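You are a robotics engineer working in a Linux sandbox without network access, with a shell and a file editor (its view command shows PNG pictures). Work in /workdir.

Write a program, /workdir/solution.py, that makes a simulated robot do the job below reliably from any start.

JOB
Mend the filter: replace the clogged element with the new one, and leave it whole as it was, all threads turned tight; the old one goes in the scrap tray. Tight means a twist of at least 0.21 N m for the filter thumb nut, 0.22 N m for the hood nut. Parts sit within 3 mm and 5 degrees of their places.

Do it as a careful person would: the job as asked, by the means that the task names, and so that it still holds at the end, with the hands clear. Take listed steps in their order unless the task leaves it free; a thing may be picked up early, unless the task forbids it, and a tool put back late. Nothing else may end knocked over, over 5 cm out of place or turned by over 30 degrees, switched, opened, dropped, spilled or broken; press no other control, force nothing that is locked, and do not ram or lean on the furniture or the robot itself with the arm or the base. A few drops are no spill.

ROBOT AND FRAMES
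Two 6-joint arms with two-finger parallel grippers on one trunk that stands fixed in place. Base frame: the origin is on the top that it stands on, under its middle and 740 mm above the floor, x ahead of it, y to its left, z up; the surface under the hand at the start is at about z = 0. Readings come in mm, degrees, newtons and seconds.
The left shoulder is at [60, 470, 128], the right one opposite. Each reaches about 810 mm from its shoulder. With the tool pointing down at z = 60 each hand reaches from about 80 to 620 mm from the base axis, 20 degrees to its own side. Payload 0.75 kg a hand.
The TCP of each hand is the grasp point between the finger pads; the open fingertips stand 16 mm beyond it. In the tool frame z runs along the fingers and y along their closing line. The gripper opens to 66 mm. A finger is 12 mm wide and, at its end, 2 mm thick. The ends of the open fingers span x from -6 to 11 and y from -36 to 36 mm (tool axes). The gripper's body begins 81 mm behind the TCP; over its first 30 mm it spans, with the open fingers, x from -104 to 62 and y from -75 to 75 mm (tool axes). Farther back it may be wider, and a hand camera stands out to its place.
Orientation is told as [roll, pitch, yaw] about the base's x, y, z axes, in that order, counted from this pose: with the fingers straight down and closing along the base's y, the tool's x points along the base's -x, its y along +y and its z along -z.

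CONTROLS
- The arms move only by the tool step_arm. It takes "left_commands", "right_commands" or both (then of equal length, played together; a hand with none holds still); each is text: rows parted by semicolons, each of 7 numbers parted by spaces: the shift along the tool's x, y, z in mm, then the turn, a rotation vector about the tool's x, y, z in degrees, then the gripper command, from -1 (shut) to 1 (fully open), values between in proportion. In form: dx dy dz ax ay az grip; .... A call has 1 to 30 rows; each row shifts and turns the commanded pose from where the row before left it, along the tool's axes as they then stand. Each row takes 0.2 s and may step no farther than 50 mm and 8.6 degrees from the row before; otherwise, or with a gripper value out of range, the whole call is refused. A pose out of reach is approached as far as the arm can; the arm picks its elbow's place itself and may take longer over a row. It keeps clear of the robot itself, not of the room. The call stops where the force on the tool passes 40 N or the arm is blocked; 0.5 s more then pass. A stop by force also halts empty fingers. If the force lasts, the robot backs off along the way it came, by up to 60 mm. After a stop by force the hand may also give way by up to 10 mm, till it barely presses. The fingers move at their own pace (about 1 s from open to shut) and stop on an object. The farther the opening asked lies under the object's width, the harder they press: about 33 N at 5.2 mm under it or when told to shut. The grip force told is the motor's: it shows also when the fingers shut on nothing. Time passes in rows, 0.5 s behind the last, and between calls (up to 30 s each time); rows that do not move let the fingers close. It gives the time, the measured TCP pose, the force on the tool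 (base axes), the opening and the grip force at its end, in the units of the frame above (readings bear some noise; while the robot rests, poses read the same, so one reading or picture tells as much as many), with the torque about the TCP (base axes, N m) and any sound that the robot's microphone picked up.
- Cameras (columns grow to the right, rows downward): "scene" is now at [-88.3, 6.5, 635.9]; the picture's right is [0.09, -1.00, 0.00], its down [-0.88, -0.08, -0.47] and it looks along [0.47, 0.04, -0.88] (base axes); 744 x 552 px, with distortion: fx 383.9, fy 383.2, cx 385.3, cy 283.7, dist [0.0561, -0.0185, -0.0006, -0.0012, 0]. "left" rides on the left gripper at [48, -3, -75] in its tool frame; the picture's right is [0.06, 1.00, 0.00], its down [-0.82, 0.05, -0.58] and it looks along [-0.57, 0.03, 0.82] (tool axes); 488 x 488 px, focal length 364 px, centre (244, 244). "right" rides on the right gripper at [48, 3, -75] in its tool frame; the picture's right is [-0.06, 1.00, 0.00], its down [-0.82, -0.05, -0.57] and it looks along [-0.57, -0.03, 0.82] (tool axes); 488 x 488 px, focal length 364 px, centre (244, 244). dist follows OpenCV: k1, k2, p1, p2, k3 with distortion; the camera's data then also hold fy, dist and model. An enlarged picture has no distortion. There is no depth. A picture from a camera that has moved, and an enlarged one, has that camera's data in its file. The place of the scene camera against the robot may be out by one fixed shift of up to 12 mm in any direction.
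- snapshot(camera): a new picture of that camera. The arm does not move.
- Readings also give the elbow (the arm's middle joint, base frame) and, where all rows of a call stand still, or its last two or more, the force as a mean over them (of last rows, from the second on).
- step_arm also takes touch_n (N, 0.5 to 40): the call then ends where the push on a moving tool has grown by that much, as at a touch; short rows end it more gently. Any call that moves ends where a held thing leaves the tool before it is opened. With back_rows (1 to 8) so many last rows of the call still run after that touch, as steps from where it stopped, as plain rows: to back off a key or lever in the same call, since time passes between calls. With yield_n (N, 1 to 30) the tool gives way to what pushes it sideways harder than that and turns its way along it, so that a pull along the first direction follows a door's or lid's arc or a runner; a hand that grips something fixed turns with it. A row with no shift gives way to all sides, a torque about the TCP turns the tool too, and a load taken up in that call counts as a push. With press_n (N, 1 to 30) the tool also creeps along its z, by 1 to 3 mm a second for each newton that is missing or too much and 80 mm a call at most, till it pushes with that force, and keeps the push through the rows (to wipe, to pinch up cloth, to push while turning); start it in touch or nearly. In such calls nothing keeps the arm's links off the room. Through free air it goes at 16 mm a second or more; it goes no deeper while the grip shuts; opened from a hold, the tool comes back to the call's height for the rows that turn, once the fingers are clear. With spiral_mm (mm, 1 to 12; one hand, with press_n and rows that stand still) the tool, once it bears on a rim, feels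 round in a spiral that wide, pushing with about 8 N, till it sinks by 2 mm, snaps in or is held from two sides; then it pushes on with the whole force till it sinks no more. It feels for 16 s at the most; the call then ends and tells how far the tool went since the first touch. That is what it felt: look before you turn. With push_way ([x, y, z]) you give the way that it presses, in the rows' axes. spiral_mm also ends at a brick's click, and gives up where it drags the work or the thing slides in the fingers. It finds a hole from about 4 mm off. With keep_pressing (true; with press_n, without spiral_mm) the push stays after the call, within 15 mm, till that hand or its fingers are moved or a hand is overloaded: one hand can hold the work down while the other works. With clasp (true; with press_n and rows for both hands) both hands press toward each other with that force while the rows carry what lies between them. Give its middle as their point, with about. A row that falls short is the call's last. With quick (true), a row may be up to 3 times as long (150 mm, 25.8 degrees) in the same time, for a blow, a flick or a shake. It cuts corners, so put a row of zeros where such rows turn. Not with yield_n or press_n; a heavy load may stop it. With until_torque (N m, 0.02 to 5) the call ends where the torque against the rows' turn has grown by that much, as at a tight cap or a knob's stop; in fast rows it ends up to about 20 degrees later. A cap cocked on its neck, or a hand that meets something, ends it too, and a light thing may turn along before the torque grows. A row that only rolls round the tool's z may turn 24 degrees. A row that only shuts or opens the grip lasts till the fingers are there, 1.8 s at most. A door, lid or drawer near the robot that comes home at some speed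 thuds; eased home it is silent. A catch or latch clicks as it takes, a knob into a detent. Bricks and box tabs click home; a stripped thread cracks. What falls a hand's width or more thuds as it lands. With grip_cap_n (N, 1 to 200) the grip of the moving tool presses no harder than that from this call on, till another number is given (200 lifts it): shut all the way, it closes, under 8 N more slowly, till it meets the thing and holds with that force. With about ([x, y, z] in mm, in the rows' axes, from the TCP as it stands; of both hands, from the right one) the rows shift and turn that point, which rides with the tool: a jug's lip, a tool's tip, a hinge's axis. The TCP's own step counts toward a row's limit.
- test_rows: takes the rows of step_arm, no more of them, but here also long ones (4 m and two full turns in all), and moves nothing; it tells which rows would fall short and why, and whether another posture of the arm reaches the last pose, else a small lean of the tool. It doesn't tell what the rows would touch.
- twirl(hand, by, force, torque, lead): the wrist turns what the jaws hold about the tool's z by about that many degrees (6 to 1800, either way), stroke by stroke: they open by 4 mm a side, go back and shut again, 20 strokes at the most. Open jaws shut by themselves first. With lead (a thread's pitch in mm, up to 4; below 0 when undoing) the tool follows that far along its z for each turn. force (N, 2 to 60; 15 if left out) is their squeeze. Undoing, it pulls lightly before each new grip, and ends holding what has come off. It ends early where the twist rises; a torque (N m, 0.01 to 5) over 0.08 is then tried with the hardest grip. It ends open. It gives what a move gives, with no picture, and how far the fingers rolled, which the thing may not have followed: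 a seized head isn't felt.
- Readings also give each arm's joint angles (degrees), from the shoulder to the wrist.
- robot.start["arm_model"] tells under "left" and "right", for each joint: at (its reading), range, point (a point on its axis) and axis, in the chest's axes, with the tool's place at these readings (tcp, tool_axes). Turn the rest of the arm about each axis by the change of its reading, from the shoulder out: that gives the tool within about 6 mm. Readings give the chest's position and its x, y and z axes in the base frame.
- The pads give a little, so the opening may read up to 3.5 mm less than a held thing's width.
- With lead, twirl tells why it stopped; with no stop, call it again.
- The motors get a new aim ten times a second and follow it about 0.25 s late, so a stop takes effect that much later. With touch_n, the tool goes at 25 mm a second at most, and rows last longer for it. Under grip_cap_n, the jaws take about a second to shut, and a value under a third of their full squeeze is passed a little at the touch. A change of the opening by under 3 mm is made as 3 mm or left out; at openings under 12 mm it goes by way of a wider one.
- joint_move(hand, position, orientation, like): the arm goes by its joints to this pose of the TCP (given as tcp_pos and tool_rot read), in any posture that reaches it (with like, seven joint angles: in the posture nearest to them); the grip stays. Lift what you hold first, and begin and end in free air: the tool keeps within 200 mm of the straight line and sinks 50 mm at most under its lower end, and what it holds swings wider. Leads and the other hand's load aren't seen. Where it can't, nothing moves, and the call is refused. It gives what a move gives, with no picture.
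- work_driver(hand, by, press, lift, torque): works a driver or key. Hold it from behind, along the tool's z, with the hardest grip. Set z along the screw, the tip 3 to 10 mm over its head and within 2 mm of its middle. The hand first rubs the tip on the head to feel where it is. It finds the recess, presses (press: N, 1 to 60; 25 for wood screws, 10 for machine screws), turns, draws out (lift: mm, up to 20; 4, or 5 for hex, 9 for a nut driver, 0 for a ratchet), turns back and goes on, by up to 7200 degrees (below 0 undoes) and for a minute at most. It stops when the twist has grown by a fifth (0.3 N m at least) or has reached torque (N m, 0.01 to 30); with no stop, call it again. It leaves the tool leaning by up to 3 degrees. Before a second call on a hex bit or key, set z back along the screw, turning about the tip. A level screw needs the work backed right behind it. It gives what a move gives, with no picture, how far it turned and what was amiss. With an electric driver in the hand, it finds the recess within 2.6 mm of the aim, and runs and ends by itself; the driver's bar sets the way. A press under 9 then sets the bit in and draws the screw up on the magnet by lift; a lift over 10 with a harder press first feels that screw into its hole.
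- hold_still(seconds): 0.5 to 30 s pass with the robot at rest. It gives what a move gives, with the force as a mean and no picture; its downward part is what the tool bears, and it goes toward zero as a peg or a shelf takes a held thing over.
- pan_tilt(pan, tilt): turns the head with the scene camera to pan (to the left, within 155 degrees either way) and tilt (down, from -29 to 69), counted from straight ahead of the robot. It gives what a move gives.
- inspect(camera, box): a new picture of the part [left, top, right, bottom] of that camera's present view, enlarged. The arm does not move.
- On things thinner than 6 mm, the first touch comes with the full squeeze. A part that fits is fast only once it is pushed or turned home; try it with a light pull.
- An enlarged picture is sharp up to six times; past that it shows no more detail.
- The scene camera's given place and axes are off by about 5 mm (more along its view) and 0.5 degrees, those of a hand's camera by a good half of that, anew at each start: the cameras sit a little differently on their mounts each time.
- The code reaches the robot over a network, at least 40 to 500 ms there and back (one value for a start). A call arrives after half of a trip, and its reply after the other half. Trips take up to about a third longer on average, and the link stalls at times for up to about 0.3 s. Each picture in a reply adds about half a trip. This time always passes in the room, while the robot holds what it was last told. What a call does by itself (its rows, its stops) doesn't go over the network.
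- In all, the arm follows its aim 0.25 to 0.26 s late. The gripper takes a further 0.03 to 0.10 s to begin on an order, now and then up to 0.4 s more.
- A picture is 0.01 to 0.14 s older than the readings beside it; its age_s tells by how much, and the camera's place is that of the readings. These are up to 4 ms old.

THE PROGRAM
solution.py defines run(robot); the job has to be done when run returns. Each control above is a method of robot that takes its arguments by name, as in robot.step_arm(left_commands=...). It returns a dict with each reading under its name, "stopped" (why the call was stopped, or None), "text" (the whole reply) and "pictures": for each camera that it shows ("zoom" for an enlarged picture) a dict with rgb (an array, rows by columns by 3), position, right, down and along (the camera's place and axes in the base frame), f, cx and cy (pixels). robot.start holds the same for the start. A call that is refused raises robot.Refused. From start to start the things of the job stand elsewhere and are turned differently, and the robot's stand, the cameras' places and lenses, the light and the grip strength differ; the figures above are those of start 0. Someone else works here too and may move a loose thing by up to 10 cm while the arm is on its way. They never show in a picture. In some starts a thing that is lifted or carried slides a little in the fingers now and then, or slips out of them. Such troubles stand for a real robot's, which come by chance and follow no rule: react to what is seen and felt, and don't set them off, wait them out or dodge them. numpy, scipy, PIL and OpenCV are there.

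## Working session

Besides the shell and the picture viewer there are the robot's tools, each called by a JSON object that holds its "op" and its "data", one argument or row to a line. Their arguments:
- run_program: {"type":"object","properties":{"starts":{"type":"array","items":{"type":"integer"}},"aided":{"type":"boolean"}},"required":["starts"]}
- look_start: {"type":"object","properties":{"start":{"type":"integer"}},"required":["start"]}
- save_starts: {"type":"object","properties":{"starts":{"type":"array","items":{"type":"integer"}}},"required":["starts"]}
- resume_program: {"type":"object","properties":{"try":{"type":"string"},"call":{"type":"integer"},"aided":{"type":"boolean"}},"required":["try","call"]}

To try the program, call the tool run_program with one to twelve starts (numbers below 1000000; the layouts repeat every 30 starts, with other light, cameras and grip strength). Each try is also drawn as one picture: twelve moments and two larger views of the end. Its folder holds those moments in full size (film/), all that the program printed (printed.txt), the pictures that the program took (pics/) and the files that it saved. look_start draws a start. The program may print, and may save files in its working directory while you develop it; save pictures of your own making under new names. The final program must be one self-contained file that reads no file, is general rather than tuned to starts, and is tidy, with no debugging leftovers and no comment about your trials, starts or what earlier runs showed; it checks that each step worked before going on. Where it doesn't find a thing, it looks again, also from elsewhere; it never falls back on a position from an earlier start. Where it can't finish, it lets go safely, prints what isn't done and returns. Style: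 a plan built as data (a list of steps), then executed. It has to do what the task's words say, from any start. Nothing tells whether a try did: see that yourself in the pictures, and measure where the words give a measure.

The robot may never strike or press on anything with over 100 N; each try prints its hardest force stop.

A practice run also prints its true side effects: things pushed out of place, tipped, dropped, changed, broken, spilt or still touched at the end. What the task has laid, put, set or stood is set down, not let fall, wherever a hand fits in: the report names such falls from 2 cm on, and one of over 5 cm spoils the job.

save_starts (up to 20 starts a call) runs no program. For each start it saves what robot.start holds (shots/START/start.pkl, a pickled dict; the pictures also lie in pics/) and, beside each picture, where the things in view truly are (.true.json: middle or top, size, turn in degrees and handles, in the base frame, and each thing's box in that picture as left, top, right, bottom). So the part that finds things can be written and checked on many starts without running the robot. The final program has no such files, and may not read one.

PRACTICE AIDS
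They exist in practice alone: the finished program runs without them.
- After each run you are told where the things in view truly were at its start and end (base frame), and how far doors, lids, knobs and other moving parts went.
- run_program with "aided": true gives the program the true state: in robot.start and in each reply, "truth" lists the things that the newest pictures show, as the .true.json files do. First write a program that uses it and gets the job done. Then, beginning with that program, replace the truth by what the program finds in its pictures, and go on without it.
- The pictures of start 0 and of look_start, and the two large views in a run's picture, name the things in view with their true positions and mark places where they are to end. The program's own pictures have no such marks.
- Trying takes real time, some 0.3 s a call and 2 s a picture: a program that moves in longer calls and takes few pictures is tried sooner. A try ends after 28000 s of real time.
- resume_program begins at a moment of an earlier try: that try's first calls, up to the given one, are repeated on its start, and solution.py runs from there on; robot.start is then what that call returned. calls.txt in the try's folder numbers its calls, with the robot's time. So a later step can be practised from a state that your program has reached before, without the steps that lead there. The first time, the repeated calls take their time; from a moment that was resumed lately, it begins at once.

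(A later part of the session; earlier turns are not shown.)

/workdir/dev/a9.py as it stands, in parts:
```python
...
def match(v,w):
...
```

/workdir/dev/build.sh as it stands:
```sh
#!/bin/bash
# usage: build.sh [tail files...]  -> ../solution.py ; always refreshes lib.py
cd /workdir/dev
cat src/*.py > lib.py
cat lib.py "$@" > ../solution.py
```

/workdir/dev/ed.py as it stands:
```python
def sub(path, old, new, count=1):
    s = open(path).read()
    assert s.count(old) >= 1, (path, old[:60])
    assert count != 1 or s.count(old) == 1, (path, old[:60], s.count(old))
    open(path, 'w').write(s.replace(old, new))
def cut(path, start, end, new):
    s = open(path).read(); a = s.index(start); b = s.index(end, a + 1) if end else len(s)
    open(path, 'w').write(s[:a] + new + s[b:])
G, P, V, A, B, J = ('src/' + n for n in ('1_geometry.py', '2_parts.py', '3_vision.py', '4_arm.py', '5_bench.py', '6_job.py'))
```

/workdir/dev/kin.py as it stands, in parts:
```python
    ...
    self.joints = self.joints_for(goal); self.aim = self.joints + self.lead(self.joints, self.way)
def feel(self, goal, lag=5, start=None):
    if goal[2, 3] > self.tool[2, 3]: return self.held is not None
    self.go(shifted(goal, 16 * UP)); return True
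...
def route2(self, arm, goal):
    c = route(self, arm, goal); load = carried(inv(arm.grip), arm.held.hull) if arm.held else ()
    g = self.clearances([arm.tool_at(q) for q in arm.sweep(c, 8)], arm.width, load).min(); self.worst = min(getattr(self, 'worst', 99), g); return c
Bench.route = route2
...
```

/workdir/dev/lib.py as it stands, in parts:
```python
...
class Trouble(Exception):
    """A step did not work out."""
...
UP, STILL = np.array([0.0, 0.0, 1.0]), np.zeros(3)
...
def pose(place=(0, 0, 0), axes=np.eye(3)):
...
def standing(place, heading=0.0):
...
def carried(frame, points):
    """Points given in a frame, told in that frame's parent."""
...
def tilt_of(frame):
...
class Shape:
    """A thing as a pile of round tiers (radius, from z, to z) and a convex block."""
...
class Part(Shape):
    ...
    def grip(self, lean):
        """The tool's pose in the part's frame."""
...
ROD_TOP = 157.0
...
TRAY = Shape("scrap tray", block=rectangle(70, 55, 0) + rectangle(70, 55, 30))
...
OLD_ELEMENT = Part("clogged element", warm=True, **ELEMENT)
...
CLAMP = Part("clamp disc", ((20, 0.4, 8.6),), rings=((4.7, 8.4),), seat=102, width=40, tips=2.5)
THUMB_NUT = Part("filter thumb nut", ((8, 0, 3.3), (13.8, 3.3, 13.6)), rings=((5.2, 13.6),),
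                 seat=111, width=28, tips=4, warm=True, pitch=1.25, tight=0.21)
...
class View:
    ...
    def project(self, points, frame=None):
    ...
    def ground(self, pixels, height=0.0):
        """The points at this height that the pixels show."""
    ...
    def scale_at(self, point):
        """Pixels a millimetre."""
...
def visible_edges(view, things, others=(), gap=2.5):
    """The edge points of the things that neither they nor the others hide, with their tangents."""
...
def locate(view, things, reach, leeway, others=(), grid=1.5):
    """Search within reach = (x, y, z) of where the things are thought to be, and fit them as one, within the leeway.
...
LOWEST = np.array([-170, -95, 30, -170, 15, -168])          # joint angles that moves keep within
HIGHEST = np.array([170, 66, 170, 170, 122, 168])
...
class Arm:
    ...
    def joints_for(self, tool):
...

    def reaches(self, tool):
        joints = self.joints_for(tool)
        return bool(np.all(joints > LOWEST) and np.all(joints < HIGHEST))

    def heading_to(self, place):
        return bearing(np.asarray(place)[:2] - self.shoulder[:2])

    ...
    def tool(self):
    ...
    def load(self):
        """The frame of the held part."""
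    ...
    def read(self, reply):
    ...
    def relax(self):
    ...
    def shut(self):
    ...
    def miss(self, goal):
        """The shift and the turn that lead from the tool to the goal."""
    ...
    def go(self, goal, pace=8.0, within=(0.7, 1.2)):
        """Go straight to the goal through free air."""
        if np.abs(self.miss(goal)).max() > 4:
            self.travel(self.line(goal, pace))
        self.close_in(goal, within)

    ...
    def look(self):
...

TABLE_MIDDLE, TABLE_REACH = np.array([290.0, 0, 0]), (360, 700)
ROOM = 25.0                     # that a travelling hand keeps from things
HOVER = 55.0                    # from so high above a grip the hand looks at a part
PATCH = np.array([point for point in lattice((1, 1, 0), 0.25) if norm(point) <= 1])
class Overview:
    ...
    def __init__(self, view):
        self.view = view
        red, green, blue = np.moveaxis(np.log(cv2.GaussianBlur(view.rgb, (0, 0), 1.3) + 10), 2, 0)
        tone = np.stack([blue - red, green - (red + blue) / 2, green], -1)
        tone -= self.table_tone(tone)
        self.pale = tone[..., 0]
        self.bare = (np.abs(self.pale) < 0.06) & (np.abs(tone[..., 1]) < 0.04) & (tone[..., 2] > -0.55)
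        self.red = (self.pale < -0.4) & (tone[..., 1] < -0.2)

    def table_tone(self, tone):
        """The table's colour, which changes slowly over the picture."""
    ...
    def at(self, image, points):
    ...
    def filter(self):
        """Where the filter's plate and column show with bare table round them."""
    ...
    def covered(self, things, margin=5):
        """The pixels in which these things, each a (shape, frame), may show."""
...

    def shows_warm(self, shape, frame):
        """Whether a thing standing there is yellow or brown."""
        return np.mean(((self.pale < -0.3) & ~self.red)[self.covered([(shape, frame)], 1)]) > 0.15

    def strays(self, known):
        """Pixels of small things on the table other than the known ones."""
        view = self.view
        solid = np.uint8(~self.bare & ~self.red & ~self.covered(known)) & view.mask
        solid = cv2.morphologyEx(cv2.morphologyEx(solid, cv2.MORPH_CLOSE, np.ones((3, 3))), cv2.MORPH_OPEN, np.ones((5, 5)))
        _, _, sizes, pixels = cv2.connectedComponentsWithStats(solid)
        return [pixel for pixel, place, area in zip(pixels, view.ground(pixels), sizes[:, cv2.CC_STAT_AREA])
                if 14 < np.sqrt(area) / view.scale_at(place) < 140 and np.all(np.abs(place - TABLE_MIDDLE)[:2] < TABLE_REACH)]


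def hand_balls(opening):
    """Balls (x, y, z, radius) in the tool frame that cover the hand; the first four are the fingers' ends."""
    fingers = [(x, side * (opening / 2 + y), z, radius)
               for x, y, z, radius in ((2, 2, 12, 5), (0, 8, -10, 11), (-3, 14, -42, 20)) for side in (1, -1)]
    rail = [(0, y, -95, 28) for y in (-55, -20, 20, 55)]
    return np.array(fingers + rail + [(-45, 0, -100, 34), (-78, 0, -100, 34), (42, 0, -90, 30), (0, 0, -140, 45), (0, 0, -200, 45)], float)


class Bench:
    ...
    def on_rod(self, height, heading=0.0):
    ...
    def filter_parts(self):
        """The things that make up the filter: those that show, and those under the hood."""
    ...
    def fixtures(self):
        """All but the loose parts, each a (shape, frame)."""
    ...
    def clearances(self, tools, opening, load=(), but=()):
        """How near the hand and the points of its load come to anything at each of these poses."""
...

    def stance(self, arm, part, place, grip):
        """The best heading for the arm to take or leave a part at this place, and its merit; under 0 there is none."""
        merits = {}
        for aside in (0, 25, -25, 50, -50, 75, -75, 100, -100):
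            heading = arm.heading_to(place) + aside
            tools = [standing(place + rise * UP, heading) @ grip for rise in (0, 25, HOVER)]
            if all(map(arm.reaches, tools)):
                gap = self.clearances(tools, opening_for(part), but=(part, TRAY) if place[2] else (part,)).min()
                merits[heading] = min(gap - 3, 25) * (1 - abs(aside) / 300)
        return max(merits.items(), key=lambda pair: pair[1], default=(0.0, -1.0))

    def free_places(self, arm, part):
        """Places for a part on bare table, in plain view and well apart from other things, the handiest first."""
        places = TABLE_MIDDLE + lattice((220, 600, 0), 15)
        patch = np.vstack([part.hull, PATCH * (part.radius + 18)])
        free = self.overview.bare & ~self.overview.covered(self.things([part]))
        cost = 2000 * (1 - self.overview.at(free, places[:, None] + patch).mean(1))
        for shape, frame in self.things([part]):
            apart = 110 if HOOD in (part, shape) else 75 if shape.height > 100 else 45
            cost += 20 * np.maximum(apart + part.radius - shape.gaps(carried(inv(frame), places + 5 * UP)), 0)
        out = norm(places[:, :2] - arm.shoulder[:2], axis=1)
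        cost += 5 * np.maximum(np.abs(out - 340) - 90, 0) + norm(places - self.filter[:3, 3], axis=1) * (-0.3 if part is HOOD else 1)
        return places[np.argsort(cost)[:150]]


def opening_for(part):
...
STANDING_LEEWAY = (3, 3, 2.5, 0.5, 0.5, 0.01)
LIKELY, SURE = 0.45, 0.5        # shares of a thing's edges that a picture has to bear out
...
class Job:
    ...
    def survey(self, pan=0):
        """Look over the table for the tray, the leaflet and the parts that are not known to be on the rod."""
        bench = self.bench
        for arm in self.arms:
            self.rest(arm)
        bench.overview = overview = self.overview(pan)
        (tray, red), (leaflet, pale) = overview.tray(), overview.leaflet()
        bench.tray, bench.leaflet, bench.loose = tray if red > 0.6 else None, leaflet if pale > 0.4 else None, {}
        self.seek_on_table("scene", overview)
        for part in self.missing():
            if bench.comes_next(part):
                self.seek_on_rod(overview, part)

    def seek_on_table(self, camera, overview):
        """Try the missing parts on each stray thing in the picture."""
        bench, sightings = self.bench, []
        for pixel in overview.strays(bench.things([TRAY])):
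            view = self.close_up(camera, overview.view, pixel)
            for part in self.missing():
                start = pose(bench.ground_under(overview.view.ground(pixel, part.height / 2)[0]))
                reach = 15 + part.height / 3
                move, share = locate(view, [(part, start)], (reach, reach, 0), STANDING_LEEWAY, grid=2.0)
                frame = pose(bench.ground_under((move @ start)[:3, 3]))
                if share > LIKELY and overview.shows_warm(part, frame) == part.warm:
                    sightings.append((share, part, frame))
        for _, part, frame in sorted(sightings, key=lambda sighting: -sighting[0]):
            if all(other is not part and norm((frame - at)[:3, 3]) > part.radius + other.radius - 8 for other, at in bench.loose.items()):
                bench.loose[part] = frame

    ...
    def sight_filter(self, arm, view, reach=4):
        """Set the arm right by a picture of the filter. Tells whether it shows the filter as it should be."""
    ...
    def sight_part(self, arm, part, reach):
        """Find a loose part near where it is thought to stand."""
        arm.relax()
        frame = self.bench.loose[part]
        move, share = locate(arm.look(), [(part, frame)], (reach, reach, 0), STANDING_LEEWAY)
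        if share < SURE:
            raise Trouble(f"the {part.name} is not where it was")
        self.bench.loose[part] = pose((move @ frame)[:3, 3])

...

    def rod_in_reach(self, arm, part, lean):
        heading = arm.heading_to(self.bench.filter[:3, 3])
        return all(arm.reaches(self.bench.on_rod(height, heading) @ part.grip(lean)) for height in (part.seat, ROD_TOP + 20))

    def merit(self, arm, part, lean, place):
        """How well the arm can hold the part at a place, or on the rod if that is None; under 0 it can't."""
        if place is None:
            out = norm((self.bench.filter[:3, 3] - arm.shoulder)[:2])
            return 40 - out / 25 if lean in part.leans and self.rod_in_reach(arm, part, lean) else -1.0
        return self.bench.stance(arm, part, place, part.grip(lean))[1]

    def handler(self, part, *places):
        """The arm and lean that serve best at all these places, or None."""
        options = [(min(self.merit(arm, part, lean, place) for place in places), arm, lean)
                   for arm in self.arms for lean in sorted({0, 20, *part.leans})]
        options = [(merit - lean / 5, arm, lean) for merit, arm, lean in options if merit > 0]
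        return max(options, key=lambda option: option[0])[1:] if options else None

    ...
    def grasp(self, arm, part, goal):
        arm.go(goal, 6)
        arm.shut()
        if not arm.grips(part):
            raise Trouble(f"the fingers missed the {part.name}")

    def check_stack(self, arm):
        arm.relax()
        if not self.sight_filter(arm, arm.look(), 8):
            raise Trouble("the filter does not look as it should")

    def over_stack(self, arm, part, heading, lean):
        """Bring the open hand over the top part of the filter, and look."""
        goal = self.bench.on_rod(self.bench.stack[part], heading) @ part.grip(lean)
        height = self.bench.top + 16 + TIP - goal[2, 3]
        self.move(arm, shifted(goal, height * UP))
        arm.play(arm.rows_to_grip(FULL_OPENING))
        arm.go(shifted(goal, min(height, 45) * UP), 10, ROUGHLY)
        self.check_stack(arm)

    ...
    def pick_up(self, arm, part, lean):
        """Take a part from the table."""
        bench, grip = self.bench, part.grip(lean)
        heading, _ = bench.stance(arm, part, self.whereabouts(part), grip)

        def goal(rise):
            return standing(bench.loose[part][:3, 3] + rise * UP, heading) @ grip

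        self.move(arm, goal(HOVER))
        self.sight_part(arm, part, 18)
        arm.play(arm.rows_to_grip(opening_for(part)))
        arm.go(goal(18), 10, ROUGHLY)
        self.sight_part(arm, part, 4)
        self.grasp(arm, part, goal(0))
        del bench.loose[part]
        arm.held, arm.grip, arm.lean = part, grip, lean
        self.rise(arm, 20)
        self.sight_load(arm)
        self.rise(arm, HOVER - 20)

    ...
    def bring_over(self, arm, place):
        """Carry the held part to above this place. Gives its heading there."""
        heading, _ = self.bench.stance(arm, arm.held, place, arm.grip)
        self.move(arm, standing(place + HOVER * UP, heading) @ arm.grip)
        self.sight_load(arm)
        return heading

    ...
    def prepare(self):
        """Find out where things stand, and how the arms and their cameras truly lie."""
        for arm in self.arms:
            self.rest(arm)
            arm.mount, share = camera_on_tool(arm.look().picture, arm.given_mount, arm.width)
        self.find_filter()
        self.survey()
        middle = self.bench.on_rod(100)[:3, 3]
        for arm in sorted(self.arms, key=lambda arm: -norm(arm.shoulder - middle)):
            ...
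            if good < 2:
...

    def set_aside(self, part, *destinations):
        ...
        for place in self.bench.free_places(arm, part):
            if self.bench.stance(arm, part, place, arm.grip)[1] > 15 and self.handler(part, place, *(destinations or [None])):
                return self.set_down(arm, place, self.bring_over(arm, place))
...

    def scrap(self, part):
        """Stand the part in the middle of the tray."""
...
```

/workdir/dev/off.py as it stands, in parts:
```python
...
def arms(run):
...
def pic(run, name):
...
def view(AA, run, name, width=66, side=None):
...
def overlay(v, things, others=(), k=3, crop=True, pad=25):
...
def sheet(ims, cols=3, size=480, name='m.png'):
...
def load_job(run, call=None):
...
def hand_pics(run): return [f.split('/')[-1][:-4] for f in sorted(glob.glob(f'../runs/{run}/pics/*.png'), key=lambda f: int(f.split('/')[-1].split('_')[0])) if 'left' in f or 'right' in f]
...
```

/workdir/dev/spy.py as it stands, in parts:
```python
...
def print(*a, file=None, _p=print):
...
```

View /workdir/dev/m.png

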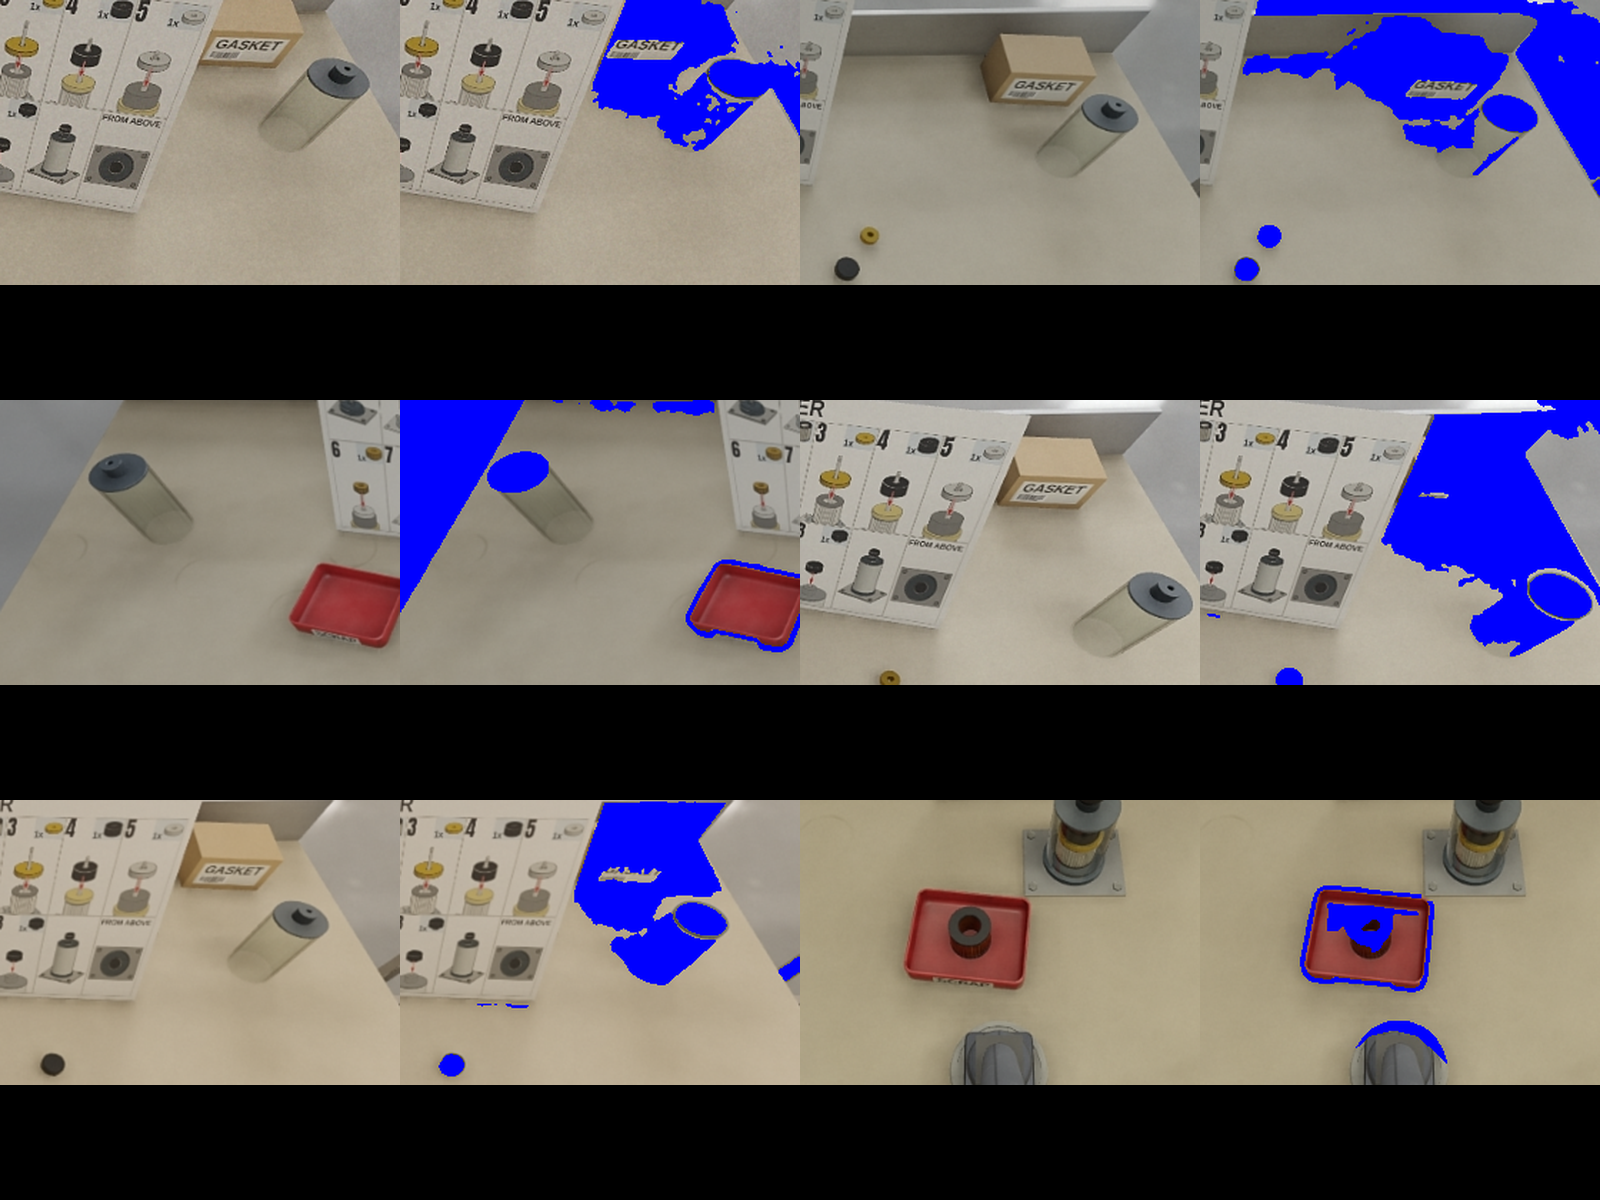

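```bash
cd /workdir/dev && python3 - <<'EOF'
import pickle
from off import *
L = pickle.load(open('/workdir/runs/028_start12/log.pkl','rb'))
J = load_job('028_start12', 159); A = J.arms[1]
for i in list(range(152,160)):
    n,k,r = L[i]; c = k.get('left_commands','')
    if 'left_tcp_pos' in r:
        A.read(r); print(i+1, n, c.count(';')+1, A.tool[:3,3], tilt_of(A.tool@np.diag([1,-1,-1,1])).round(1), r.get('left_ft_force'), r['left_gripper_width'], r.get('left_joint angles'))
print(J.bench.filter[:3,3], (J.bench.on_rod(111) @ THUMB_NUT.grip(0))[:3,3])
J = load_job('028_start18', 508); names = [n for n in hand_pics('028_start18')]
import subprocess
print([n for n in names if 520 < int(n.split('_')[0]) < 560])
EOF
grep -n "clamp" ../runs/028_start18/log.txt | cut -c1-150 | head -20; grep -h "grasp" ../runs/028_start12/log.txt | head -30 | cut -c1-60 | paste - - -
```

```text
153 step_arm 3 [266.97   6.83 187.73] 0.2 [8.7, -19.8, 4.2] 65.8 [67.3, 35.6, 0.0, 45.4, -2.9, 99.5, 3.2]
154 step_arm 7 [268.41   8.27 176.25] 0.1 [9.2, -23.3, 6.6] 65.8 [67.2, 35.0, 0.0, 48.8, -3.2, 96.7, 3.2]
155 step_arm 1 [268.51   8.47 175.95] 0.1 [0.7, -4.2, 0.4] 65.8 [67.2, 34.9, 0.0, 48.9, -3.2, 96.7, 3.2]
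157 step_arm 7 [267.81   8.97 175.24] 0.2 [0.1, -3.3, -0.4] 65.8 [67.2, 34.9, 0.0, 49.1, -3.2, 96.7, -148.3]
158 step_arm 11 [268.9    8.72 130.74] 0.4 [1.4, -4.6, 5.7] 65.8 [67.1, 34.8, 0.0, 57.8, -3.2, 88.3, -149.2]
159 step_arm 3 [269.11   9.29 125.86] 0.4 [-1.5, 1.8, 2.0] 38.4 [67.0, 34.8, 0.0, 58.7, -3.0, 87.3, -149.3]
160 hold_still 1 [269.12   9.28 125.79] 0.5 [-1.8, 1.9, 3.0] 38.4 [67.0, 34.8, 0.0, 58.7, -3.0, 87.4, -149.3]
[269.87   7.78  -0.  ] [270.57   7.78 131.5 ]
['546_right', '552_right', '556_right']
68:[222] == set_aside clamp disc t 520.3
70:[228]   top clamp disc 0.80 [ 0.  -0.2  0.7] tilt 0.3 of 102.0 true [170.0, -50.0] z102.0 tilt 0 yaw -90.0
134:[495] == put_on clamp disc t 1041.7
138:[508] PRINT Trouble: the clamp disc sits awry in the fingers. [0.46, 0.48] [('right', 38.5), ('left', 65.9)]
154:[584]   top clamp disc 0.85 [ 0.1 -0.2  0.4] tilt 0.2 of 102.0 true [169.0, -50.0] z102.0 tilt 0 yaw -115.0
[47]   grasp left w 34.5 miss [-1.  -0.7 -0.6]	[54]   grasp left w 34.0 miss [-0.9 -1.1  0.3]	[67]   grasp left w 34.0 miss [-1.  -0.5  0. ]
[72]   grasp left w 34.3 miss [-0.6 -1.3  0.7]	[79]   grasp left w 34.0 miss [-1.5 -0.8 -0.9]	[86]   grasp left w 34.5 miss [-1.5 -0.3 -0.1]
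[93]   grasp left w 34.5 miss [-1.6 -0.5 -0.7]	[130]   grasp left w 27.1 miss [-1.2 -1.   0.4]	[268]   grasp left w 26.5 miss [-1.5 -0.8  0.9]
[281]   grasp left w 26.2 miss [-1.  -1.4  2.7]	[288]   grasp left w 26.0 miss [-1.  -1.3  0.8]	[295]   grasp left w 26.0 miss [-1.9 -0.7 -0.4]
[299]   grasp left w 26.2 miss [-1.5 -1.2 -1.4]	[305]   grasp left w 26.2 miss [-1.3 -1.1 -0.6]	[318]   grasp left w 26.0 miss [-2.  -0.6 -0.9]
[323]   grasp left w 26.2 miss [-1.5 -1.  -1. ]	[358]   grasp left w 38.6 miss [-0.5 -0.3  0.8]	[386]   grasp left w 44.6 miss [-0.4  0.8  1.2]
[416]   grasp left w 52.7 miss [-0.9 -1.1 -1.5]	[444]   grasp left w 48.8 miss [-0.8  1.5 -1.5]	[474]   grasp left w 48.8 miss [0.5 0.4 0.5]
[542]   grasp left w 52.7 miss [-0.6  0.3 -0. ]	[633]   grasp left w 44.6 miss [ 0.9 -0.9  0. ]	[682]   grasp left w 38.4 miss [ 0.2  0.3 -0.7]
[721]   grasp left w 26.2 miss [ 0.6  1.6 -0.4]	[762]   grasp left w 26.2 miss [-0.1  0.2 -1.4]	[769]   grasp left w 26.9 miss [-0.5 -0.4 -0.1]
[774]   grasp left w 26.7 miss [-0.5 -0.4 -0.3]	[780]   grasp left w 26.5 miss [-0.5 -0.5  0.3]	[788]   grasp left w 26.7 miss [-0.3 -0.8  4.4]
```

```bash
cd /workdir/dev && python3 - <<'EOF'
from off import *
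J = load_job('028_start18', 508); ims = []
A = J.arms[0]
for n in ('546_right', '552_right', '556_right'):
    v = view({a.side: a for a in J.arms}, '028_start18', n, 38.5 if n[2] == '6' and n[1]=='5' else 62)
    if n == '556_right':
        v.frame = A.mount; f = inv(CLAMP.grip(0)); mv, sh = locate(v, [(CLAMP, f)], (3, 0, 3), (2.1, .4, 2.1, .7, 3, .01), grid=1.0)
    else:
        f = pose((396.5, -482.3, -2)); mv, sh = locate(v, [(CLAMP, f)], (6, 6, 0), STANDING_LEEWAY)
    print(sh); ims.append(overlay(v, [(CLAMP, mv @ f)])); ims.append(overlay(v, [(Shape('x', lines=(((-20,0,0),(-20,0,0.1)),((20,0,0),(20,0,0.1)),((0,20,0),(0,20,0.1)),((0,-20,0),(0,-20,.1)))), mv @ f)]))
sheet(ims, 2, 450)
EOF
```

```text
0.0Traceback (most recent call last):
  File "<stdin>", line 10, in <module>
  File "/workdir/dev/off.py", line 26, in overlay
    return np.array(Image.fromarray(im).crop([int(x * k) for x in (c[0] - r, c[1] - r, c[0] + r, c[1] + r)]))
                    ~~~~~~~~~~~~~~~~~~~~~~~~^^^^^^^^^^^^^^^^^^^^^^^^^^^^^^^^^^^^^^^^^^^^^^^^^^^^^^^^^^^^^^^^
    return self._new(self._crop(self.im, box))
                     ~~~~~~~~~~^^^^^^^^^^^^^^
    _decompression_bomb_check(absolute_values)
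    ~~~~~~~~~~~~~~~~~~~~~~~~~^^^^^^^^^^^^^^^^^
    raise DecompressionBombError(msg)
PIL.Image.DecompressionBombError: Image size (149009124289 pixels) exceeds limit of 178956970 pixels, could be decompression bomb DOS attack.
```

```bash
cd /workdir/dev && cat >> off.py <<'EOF'

def pic_names(run):
    """call number -> picture name"""
    L = pickle.load(open(f'../runs/{run}/log.pkl', 'rb'))
    calls = [i + 1 for i, (n, k, r) in enumerate(L) if n in ('snapshot', 'inspect')]
    names = [f.split('/')[-1][:-4] for f in sorted(glob.glob(f'../runs/{run}/pics/*.png'), key=lambda f: int(f.split('/')[-1].split('_')[0])) if '/000_' not in f]
    assert len(calls) == len(names), (len(calls), len(names))
    return dict(zip(calls, names))
def bare_crop(v, things, k=3, pad=25):
    pts, _ = visible_edges(v, things, (), 2.0); px = v.project(pts); c = (px.min(0) + px.max(0)) / 2; r = min((px.max(0) - px.min(0)).max() / 2 + pad, 300)
    im = cv2.resize(v.rgb.astype(np.uint8), None, fx=k, fy=k, interpolation=cv2.INTER_CUBIC)
    return np.array(Image.fromarray(im).crop([int(x * k) for x in (c[0] - r, c[1] - r, c[0] + r, c[1] + r)]))
EOF
python3 - <<'EOF'
from off import *
R = '028_start18'; J = load_job(R, 508); ims = []; N = pic_names(R)
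A = J.arms[0]
for c in (503, 508):
    v = view({a.side: a for a in J.arms}, R, N[c], 38.5 if c == 508 else 62)
    if c == 508:
        v.frame = A.mount; f = inv(CLAMP.grip(0)); mv, sh = locate(v, [(CLAMP, f)], (3, 0, 3), (2.1, .4, 2.1, .7, 3, .01), grid=1.0)
    else:
        f = pose((396.5, -482.3, -2)); mv, sh = locate(v, [(CLAMP, f)], (6, 6, 0), STANDING_LEEWAY)
    print(sh); ims += [overlay(v, [(CLAMP, mv @ f)]), bare_crop(v, [(CLAMP, mv @ f)])]
sheet(ims, 2, 450)
EOF
```

```text
0.6292134831460674
0.4583333333333333
```

View /workdir/dev/m.png

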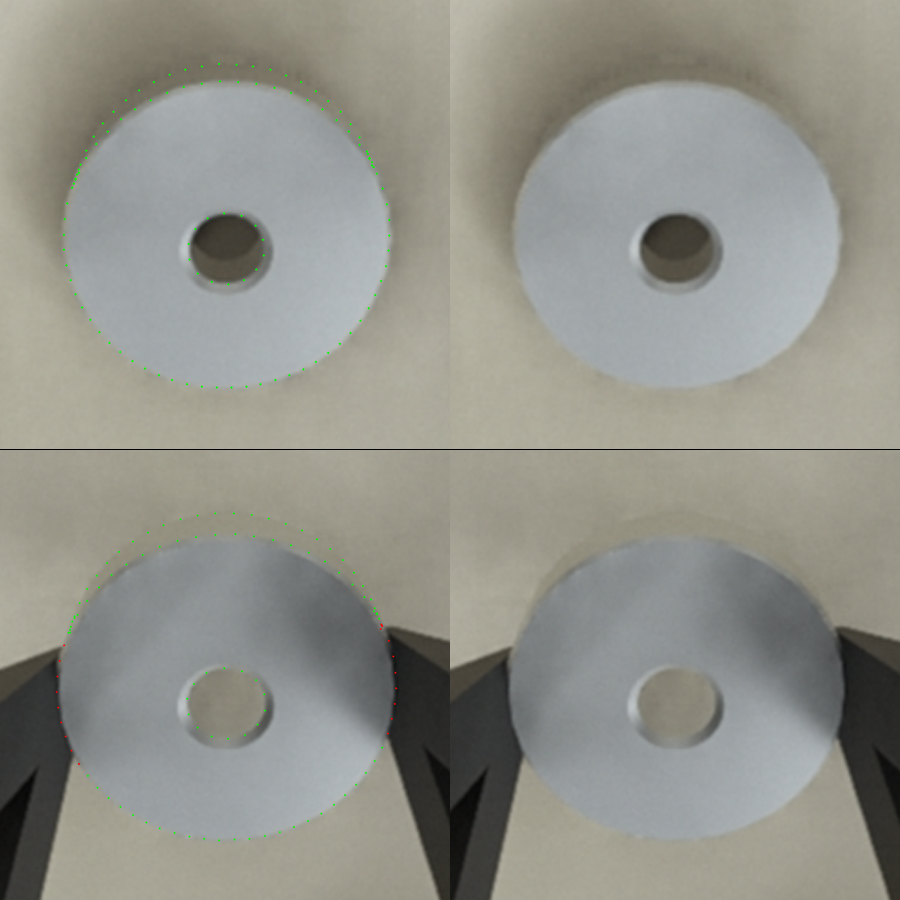

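```bash
cd /workdir/dev && cat st.py; python3 st.py 028; grep -h " top " ../runs/028*/log.txt | sed 's/.* top //' | python3 -c "
import sys,re,collections,numpy as np
D=collections.defaultdict(list)
for l in sys.stdin:
    m=re.match(r'(.*?) (\d\.\d\d) \[(.*?)\] tilt (\S+) of (\S+) .*?z([\d.]+)',l)
    if m: D[m[1]].append((float(m[2]),*map(float,m[3].split()),float(m[4]),float(m[5])+float(m[3].split()[2])-float(m[6])))
np.set_printoptions(precision=2,suppress=True)
for k,v in D.items(): v=np.array(v); print(k,len(v),'min',v.min(0),'max',v.max(0))
"
```

```text
import re,sys,glob,numpy as np,collections
np.set_printoptions(precision=2,suppress=True,linewidth=200)
S=collections.defaultdict(list)
for f in sorted(sum([glob.glob(f'../runs/{r}*/log.txt') for r in sys.argv[1:]],[])):
    step=''; last=None
    for l in open(f):
        if '== ' in l: step=l.split('== ')[1].split(' t ')[0]; last=None
        m=re.search(r'load \[(.*?)\] slid \[(.*?)\] \[(.*?)\] w',l)
        if m:
            sh=eval('['+m[1]+']'); v=np.array((m[2]+' '+m[3]).split(),float); S['load '+step.split(' ',1)[1]].append(sh[-1])
            if len(sh)>1 or (last is not None and np.abs(v-last).max()>2.5) or np.abs(v).max()>4: print(f[8:-8],step,l.strip()[:150])
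            last=v
        m=re.search(r'part \[(.*?)\]',l)
        if m: S['part '+step.split(' ',1)[1]].append(eval('['+m[1]+']')[-1])
        m=re.search(r'cal \w+ ([\d.]+)',l)
        if m: S['cal '+step].append(float(m[1]))
        m=re.search(r'feel True F \[(.*?)\] tw .* load \[(.*?)\]',l)
        if m and step.startswith('put_on'): S['z '+step].append(round(float(m[2].split()[2]),1))
for k in sorted(S): print(k,len(S[k]),np.sort(S[k])[:4],'med',np.median(S[k]).round(2),np.sort(S[k])[-3:] if k[0]=='z' else '')
028_start12 set_aside filter hood [133]   load [0.45, 0.85] slid [ 0.2 -0.2  9. ] [-0.1  0.5  0. ] w 26.9 at [269.1   7.5 166.3] true [271.0, 0.0] z165.0 tilt 0 yaw -88.0
028_start12 set_aside filter hood [138]   load [0.76] slid [ 0.4 -0.1  9.1] [-0.2  0.8  0. ] w 26.9 at [467.1 571.5  55.3] true [462.0, 566.0] z52.0 tilt 1 yaw -6.0
028_start12 set_aside clamp disc [365]   load [0.73] slid [ 0.9 -0.1 -2.5] [-0.2  2.1  0. ] w 38.4 at [ 79.5 210.4  54.8] true [77.0, 198.0] z54.0 tilt 1 yaw -107.0
028_start22 set_aside filter hood [138]   load [0.75] slid [ 0.5 -0.   2.5] [-0.   0.7  0. ] w 26.6 at [405.5 587.6  48.6] true [402.0, 579.0] z46.0 tilt 1 yaw 4.0
028_start22 set_aside filter thumb nut [223]   load [1.0] slid [-4.3 -0.1 -0.9] [ 0.1  0.1 -0. ] w 26.2 at [174.4  13.6 171.6] true [172.0, 1.0] z171.0 tilt 1 yaw 152.0
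028_start22 set_aside filter thumb nut [227]   load [0.94] slid [-4.6 -0.1 -0.4] [ 0.2 -0.2  0. ] w 26.2 at [200.1 256.9  53.8] true [195.0, 248.0] z54.0 tilt 1 yaw 44.0
028_start22 put_on charcoal cartridge [480]   load [0.92] slid [-0.1 -0.1  3.2] [ 0.   2.5 -0. ] w 43.4 at [173.1   7.3 164.1] true [170.0, -2.0] z163.0 tilt 3 yaw -91.0
028_start26 set_aside filter thumb nut [316]   load [1.0] slid [-6.  -0.1 -0.3] [ 0.1  0.9 -0. ] w 26.2 at [214.  -65.9 171.2] true [215.0, -52.0] z171.0 tilt 1 yaw 66.0
028_start26 set_aside filter thumb nut [320]   load [0.92] slid [-6.  -0.2 -0.5] [ 0.1  1.  -0. ] w 26.2 at [  78.4 -137.1   54.2] true [79.0, -127.0] z54.0 tilt 0 yaw -68.0
028_start26 set_aside baffle disc [406]   load [0.95] slid [-0.1  0.   5. ] [ 0.2  0.5 -0. ] w 51.0 at [ 424.6 -496.5   48.5] true [424.0, -485.0] z47.0 tilt 2 yaw 166.0
028_start26 set_aside baffle disc [429]   load [0.96] slid [-0.1  0.   5.1] [ 0.1  0.4 -0. ] w 51.0 at [ 242.7 -570.6   52.4] true [242.0, -560.0] z52.0 tilt 1 yaw 167.0
028_start3 put_on filter hood [829]   load [0.79] slid [-2.1  0.   2.5] [-0.2  1.3  0. ] w 26.4 at [216.1  -9.3 162.7] true [218.0, -2.0] z162.0 tilt 0 yaw -93.0
028_start7 set_aside charcoal cartridge [371]   load [0.93] slid [-1.9 -0.   1.8] [ 0.   3.1 -0. ] w 43.5 at [ 273.9 -346.    51.9] true [267.0, -347.0] z51.0 tilt 4 yaw -135.0
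028_start7 put_on filter thumb nut [651]   load [0.96] slid [-2.1  0.   2.1] [-0.2  2.8  0. ] w 26.0 at [177.3 -50.4 164.5] true [169.0, -49.0] z163.0 tilt 3 yaw 91.0
cal prepare None 98 [0.38 0.44 0.46 0.62] med 0.74 
cal put_on baffle disc 28 [0.64 0.66 0.67 0.68] med 0.74 
cal put_on charcoal cartridge 24 [0.65 0.66 0.67 0.68] med 0.71 
cal put_on clamp disc 24 [0.61 0.64 0.67 0.67] med 0.74 
cal put_on filter hood 27 [0.12 0.23 0.35 0.35] med 0.67 
cal put_on filter thumb nut 24 [0.64 0.64 0.64 0.65] med 0.72 
cal put_on hood nut 24 [0.62 0.65 0.66 0.69] med 0.75 
cal put_on new element 26 [0.53 0.54 0.56 0.57] med 0.68 
cal scrap clogged element 12 [0.77 0.77 0.78 0.79] med 0.8 
cal set_aside baffle disc 12 [0.67 0.7  0.74 0.75] med 0.76 
cal set_aside charcoal cartridge 12 [0.7  0.71 0.71 0.72] med 0.76 
cal set_aside clamp disc 13 [0.72 0.74 0.76 0.77] med 0.79 
cal set_aside filter hood 12 [0.58 0.62 0.62 0.67] med 0.71 
cal set_aside filter thumb nut 14 [0.73 0.75 0.75 0.75] med 0.78 
cal set_aside hood nut 12 [0.75 0.75 0.78 0.79] med 0.8 
cal tighten filter thumb nut 24 [0.61 0.63 0.65 0.66] med 0.71 
cal tighten hood nut 22 [0.59 0.62 0.62 0.63] med 0.76 
load baffle disc 53 [0.85 0.85 0.85 0.86] med 0.93 
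load charcoal cartridge 48 [0.85 0.85 0.85 0.85] med 0.91 
load clamp disc 47 [0.58 0.65 0.68 0.69] med 0.84 
load clogged element 29 [0.52 0.64 0.7  0.7 ] med 0.78 
load filter hood 51 [0.72 0.73 0.73 0.75] med 0.81 
load filter thumb nut 50 [0.87 0.88 0.88 0.89] med 0.94 
load hood nut 48 [0.81 0.83 0.83 0.83] med 0.88 
load new element 26 [0.61 0.63 0.66 0.67] med 0.76 
part baffle disc 37 [0.8  0.84 0.84 0.88] med 0.94 
part charcoal cartridge 36 [0.84 0.9  0.91 0.91] med 0.95 
part clamp disc 36 [0.6  0.63 0.64 0.65] med 0.74 
part clogged element 20 [0.52 0.78 0.79 0.79] med 0.83 
part filter hood 36 [0.7  0.74 0.74 0.74] med 0.8 
part filter thumb nut 39 [0.79 0.81 0.82 0.85] med 0.93 
part hood nut 34 [0.75 0.76 0.77 0.77] med 0.81 
part new element 24 [0.68 0.7  0.7  0.73] med 0.78 
z put_on baffle disc 16 [72.5 72.7 72.8 73. ] med 73.5 [115.7 116.  116.2]
z put_on charcoal cartridge 12 [81.9 81.9 82.  82.1] med 82.85 [83.4 83.5 83.5]
z put_on clamp disc 12 [101.4 102.1 102.2 102.3] med 102.65 [103.4 103.7 104.2]
z put_on filter hood 16 [20.  20.2 20.2 20.3] med 20.5 [45.4 45.9 46.2]
z put_on filter thumb nut 25 [ -0.5 116.1 117.2 117.3] med 118.8 [119.8 121.6 123.1]
z put_on hood nut 24 [155.  155.2 155.3 155.9] med 157.05 [158.2 159.8 159.8]
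z put_on new element 14 [27.8 28.4 28.6 28.7] med 28.8 [29.4 34.1 34.8]
hood nut 45 min [ 0.69 -0.4  -0.9  -0.3   0.   -1.  ] max [0.93 0.6  0.3  1.5  0.4  1.5 ]
filter hood 23 min [ 0.7 -1.2 -0.3 -0.3  0.1 -0.3] max [0.83 0.3  1.4  0.2  1.   0.2 ]
filter thumb nut 50 min [ 0.81 -0.7  -1.   -0.8   0.   -1.2 ] max [0.96 1.2  1.1  1.3  0.5  0.9 ]
clamp disc 25 min [ 0.7 -0.6 -1.  -1.5  0.  -1.5] max [0.89 0.6  0.7  2.2  0.4  2.2 ]
charcoal cartridge 24 min [ 0.81 -0.7  -0.6  -0.5   0.1  -0.5 ] max [0.93 0.4  1.   1.3  0.8  1.3 ]
baffle disc 24 min [ 0.75 -1.1  -1.   -0.    0.1   0.  ] max [0.9 0.3 0.6 1.7 0.6 1.7]
clogged element 12 min [ 0.8 -0.4 -0.4 -0.1  0.1 -0.1] max [ 0.88 -0.1   0.4   0.6   0.4   0.6 ]
new element 12 min [ 0.7 -0.8 -0.6  0.1  0.   0.1] max [0.86 0.6  0.2  0.9  0.5  0.9 ]
```

```bash
cd /workdir/dev && python3 - <<'EOF'
from ed import *
cut(A, '    def reaches(self, tool):', '    def heading_to(', '''    def spare(self, tool):
        """By about how far the pose lies within the arm's reach."""
        joints = self.joints_for(tool)
        return np.min(np.minimum(joints - LOWEST, HIGHEST - joints) * [6, 6, 1.1, 3.5, 3.5, 3.5])

    def reaches(self, tool):
        return self.spare(tool) > 0

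    def check_reach(self, tool):
        if self.spare(tool) < -6:
            raise Trouble(f"the {self.side} arm does not reach")

''')
sub(A, '''        """Go straight to the goal through free air."""
''', '''        """Go straight to the goal through free air."""
        self.check_reach(goal)
''')
sub(A, '''    def feel(self, goal''', '''    def settle(self, goal, pace):
        """Go to the goal and make sure that the arm doesn't creep on."""
        for _ in range(3):
            self.go(goal, pace)
            self.relax()
            if np.abs(self.miss(goal)[:3]).max() < 1.8:
                return

    def feel(self, goal''')
sub(B, "TABLE_MIDDLE, TABLE_REACH = np.array([290.0, 0, 0]), (360, 700)", "TABLE_MIDDLE, TABLE_REACH = np.array([290.0, 0, 0]), (360, 760)")
sub(B, '''        tone -= self.table_tone(tone)
        self.pale = tone[..., 0]
        self.bare = (np.abs(self.pale) < 0.06) & (np.abs(tone[..., 1]) < 0.04) & (tone[..., 2] > -0.55)
        self.red = (self.pale < -0.4) & (tone[..., 1] < -0.2)
''', '''        self.tone = tone - self.table_tone(tone)
        self.pale, self.bare = self.tone[..., 0], self.alike(self.tone)
        self.red = (self.pale < -0.4) & (self.tone[..., 1] < -0.2)

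    @staticmethod
    def alike(difference):
        """Where a difference of tones is no more than a shadow makes."""
        return (np.abs(difference[..., :2]) < [0.06, 0.04]).all(-1) & (difference[..., 2] > -0.55)
''')
cut(B, '    def shows_warm(', '\n\ndef hand_balls', '''    def shows_warm(self, shape, frame):
        """Whether a thing standing there has a yellow or brown side."""
        radius, foot, _ = max(shape.tiers, key=lambda tier: tier[2] - tier[1])
        return np.mean(self.at(self.pale, carried(frame, 0.9 * radius * PATCH + foot * UP)) < -0.3) > 0.15

    def strays(self, known):
        """Pixels of small things on the table that stand out from what is round them, other than the known ones."""
        view = self.view
        around = cv2.medianBlur(np.uint8(np.clip(128.5 + 80 * self.tone, 0, 255)), 2 * int(0.1 * view.focal[0] * 600 / view.frame[2, 3]) + 1)
        solid = np.uint8(~self.alike(self.tone - (around - 128.0) / 80) & ~self.red & ~self.covered(known)) & view.mask
        solid = cv2.morphologyEx(cv2.morphologyEx(solid, cv2.MORPH_OPEN, np.ones((5, 5))), cv2.MORPH_CLOSE, np.ones((5, 5)))
        _, _, sizes, pixels = cv2.connectedComponentsWithStats(solid)
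        return [pixel for pixel, place, area in zip(pixels, view.ground(pixels, 50), sizes[:, cv2.CC_STAT_AREA])
                if 14 < np.sqrt(area) / view.scale_at(place) < 140 and np.all(np.abs(place - TABLE_MIDDLE)[:2] < TABLE_REACH)]
''')
sub(B, '''        load = carried(inv(arm.grip), arm.held.hull) if arm.held else ()
''', '''        arm.check_reach(goal)
        load = carried(inv(arm.grip), arm.held.hull) if arm.held else ()
''')
cut(B, '    def stance(', '    def free_places(', '''    def stances(self, arm, part, place, grip):
        """Headings with which the arm can take or leave a part at this place, and their merits; under 0 it is tight."""
        merits = {}
        for aside in (0, 25, -25, 50, -50, 75, -75, 100, -100):
            heading = arm.heading_to(place) + aside
            tools = [standing(place + rise * UP, heading) @ grip for rise in (0, 25, HOVER)]
            spare = min(map(arm.spare, tools))
            if spare > 0:
                gap = self.clearances(tools, opening_for(part), but=(part, TRAY) if place[2] else (part,)).min()
                if gap > 0:
                    merits[heading] = min(gap - 2, spare - SPARE, 25) - abs(aside) / 50
        return merits

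    def stance(self, arm, part, place, grip):
        merits = self.stances(arm, part, place, grip)
        if not merits:
            raise Trouble(f"the {arm.side} hand has no room for the {part.name}")
        return max(merits, key=merits.get)

''')
sub(B, '''HOVER = 55.0 ''', '''SPARE = 12.0                    # of an arm's reach that a plan leaves unused
HOVER = 55.0 ''')
sub(J, "heading, _ = bench.stance(", "heading = bench.stance(")
sub(J, "heading, _ = self.bench.stance(", "heading = self.bench.stance(")
cut(J, '    def rod_in_reach(', '    def handler(', '''    def merit(self, arm, part, lean, place):
        """How well the arm can hold the part at a place, or on the rod if that is None; under 0 it can't."""
        bench = self.bench
        if place is not None:
            return max(bench.stances(arm, part, place, part.grip(lean)).values(), default=-1.0)
        heading = arm.heading_to(bench.filter[:3, 3])
        spare = min(arm.spare(bench.on_rod(height, heading) @ part.grip(lean)) for height in (part.seat, ROD_TOP + 20))
        return min(spare - SPARE, 40 - norm((bench.filter[:3, 3] - arm.shoulder)[:2]) / 25) if lean in part.leans else -1.0

''')
sub(J, "if self.bench.stance(arm, part, place, arm.grip)[1] > 15 and", "if self.merit(arm, part, arm.lean, place) > 15 and")
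sub(J, '''        arm.go(goal, 6)
        arm.shut()''', '''        arm.settle(goal, 6)
        arm.shut()''')
cut(J, '    def check_stack(', '    def over_stack(', '''    def check_stack(self, arm):
        """Look that the top part sits as it should."""
        arm.relax()
        view, (*below, (part, frame)) = arm.look(), self.bench.filter_parts()[0]
        if not self.sight_filter(arm, view, 8):
            raise Trouble("the filter does not look as it should")
        move, share = locate(view, [(part, frame)], (0, 0, 6), (0.7, 0.7, 3, 1, 1, 0.01), below, 1.0)
        self.bench.stack[part] = max((move @ frame)[2, 3], part.seat)
        if share < SURE or not part.pitch and (self.bench.stack[part] > part.seat + 3 or tilt_of(move) > 4):
            raise Trouble(f"the {part.name} does not sit right")

''')
sub(J, '''        bench.tray, bench.leaflet, bench.loose = tray if red > 0.6 else None, leaflet if pale > 0.4 else None, {}
        self.seek_on_table("scene", overview)
''', '''        bench.tray, bench.leaflet = tray if red > 0.6 else None, leaflet if pale > 0.4 else bench.leaflet
        last_seen, bench.loose = bench.loose, {}
        self.seek_on_table("scene", overview)
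        bench.loose = {**last_seen, **bench.loose}
''')
sub(J, "overview.view.ground(pixel, part.height / 2)[0]", "overview.view.ground(pixel, 0.7 * part.height)[0]")
sub(J, '''        frame = self.bench.loose[part]
        move, share = locate(arm.look(), [(part, frame)], (reach, reach, 0), STANDING_LEEWAY)
        if share < SURE:''', '''        frame = self.bench.loose.pop(part)
        move, share = locate(arm.look(), [(part, frame)], (reach, reach, 0), STANDING_LEEWAY)
        if share < SURE:''')
sub(J, '''        self.survey()
        self.scrap(OLD_ELEMENT)''', '''        self.bench.loose.clear()
        self.survey()
        self.scrap(OLD_ELEMENT)''')
EOF
./build.sh spy.py; cat > g2.py <<'EOF'
"""offline test of strays + colour on all overviews of runs"""
from off import *
import sys, os, time
def zoom_of(view, pixel):
    rows, columns = view.mask.shape
    return view
tot = 0
for run in sorted(sum([glob.glob(f'../runs/{r}*') for r in sys.argv[1:]], [])):
    run = run.split('/')[-1]; seen = set()
    for f in sorted(glob.glob(f'../runs/{run}/ck*.pkl'), key=lambda f: int(f.split('/ck')[-1][:-4])):
        st = pickle.load(open(f, 'rb'))
        if 'ov' not in st or st['ov'] in seen: continue
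        seen.add(st['ov']); call = st['call']; J = load_job(run, call); O = J.bench.overview
        name = [n for c, n in pic_names(run).items() if 'scene' in n and np.array_equal(pic(run, n)['rgb'], O.view.picture['rgb'])]
        log = open(f'../runs/{run}/log.txt').read()
        px = O.strays([t for t in J.bench.fixtures() if t[0] is not TRAY]); out = []
        for part, frame in J.bench.loose.items():
            d = min([norm(O.view.ground(p, 0.7 * part.height)[0][:2] - frame[:2, 3]) for p in px] + [999])
            radius, foot, _ = max(part.tiers, key=lambda tier: tier[2] - tier[1])
            w = np.mean(O.at(O.pale, carried(frame, 0.9 * radius * PATCH + foot * UP)) < -0.3)
            out.append(f"{part.name.split()[-2][:3]}{part.name.split()[-1][0]} {d:.0f}/{w:.2f}")
        print(run[4:], call, len(px), ' '.join(out))
EOF
python3 g2.py 028
```

```text
start11 41 11 newe 4/0.00
start12 39 9 newe 4/0.00
start12 348 10 hoon 2/0.00 newe 3/0.00 thun 79/0.00
start12 909 10 cloe 0/0.76 hoon 1/0.00
start12 1007 11 cloe 0/0.76 hoon 1/0.00
start12 1090 9 hoon 1/0.00 cloe 1/0.82
start18 39 6 newe 6/0.00
start18 585 8 hoon 1/0.00 thun 1/1.00 cloe 3/0.59
start18 798 7 hoon 1/0.00 cloe 3/0.59
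start18 900 7 hoon 1/0.00 cloe 3/0.59
start18 975 7 hoon 1/0.00 cloe 3/0.59
start21 41 6 newe 5/0.00
start21 787 4 
start21 812 6 
start21 837 4 
start21 851 6 
start22 42 12 newe 6/0.00
start23 41 8 newe 7/0.00
start24 39 5 newe 9/0.00
start24 456 10 chac 5/0.00 thun 2/1.00 hoon 1/0.00 cloe 5/0.65 filh 399/0.00 clad 1/0.00
start25 41 2 newe 5/0.00
start25 412 8 bafd 2/1.00 thun 2/1.00 chac 5/0.00 hoon 2/0.00 cloe 7/0.53 filh 290/0.00 clad 3/0.00
start26 39 4 newe 6/0.00
start26 332 5 hoon 3/0.00 newe 5/0.00 thun 91/0.00
start26 438 8 chac 7/0.00 thun 1/1.00 hoon 3/0.00 newe 4/0.00 filh 50/0.00 clad 2/0.00 bafd 103/0.00
start26 479 20 chac 9/0.00 bafd 1/1.00 thun 1/1.00
start26 566 9 bafd 1/1.00 chac 8/0.00 thun 1/1.00 hoon 2/0.00 newe 4/0.00 clad 2/0.00 cloe 76/0.00
start26 653 12 bafd 2/1.00 chac 8/0.00 thun 1/1.00 hoon 3/0.00 newe 2/0.00 filh 33/0.00 clad 2/0.00 cloe 402/1.00
start26 785 10 chac 7/0.00 bafd 2/1.00 thun 1/1.00 cloe 3/0.73 hoon 3/0.00 clad 2/0.00 filh 69/0.00
start26 1195 5 cloe 3/0.73 hoon 3/0.00
start26 1364 7 hoon 3/0.00 cloe 3/0.80
start27 42 7 newe 6/0.00
start3 39 6 newe 6/0.00
start3 796 5 hoon 2/0.00 cloe 1/0.67
start3 863 7 hoon 1/0.00 cloe 2/0.67
start7 40 6 newe 6/0.00
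start7 356 9 thun 2/1.00 hoon 2/0.00 newe 6/0.00 clad 83/0.00
start7 830 8 hoon 2/0.00 cloe 4/0.73
start7 922 8 hoon 2/0.00 cloe 4/0.71
start7 1017 7 hoon 2/0.00 cloe 4/0.71
start7 1112 8 hoon 2/0.00 cloe 5/0.69
```

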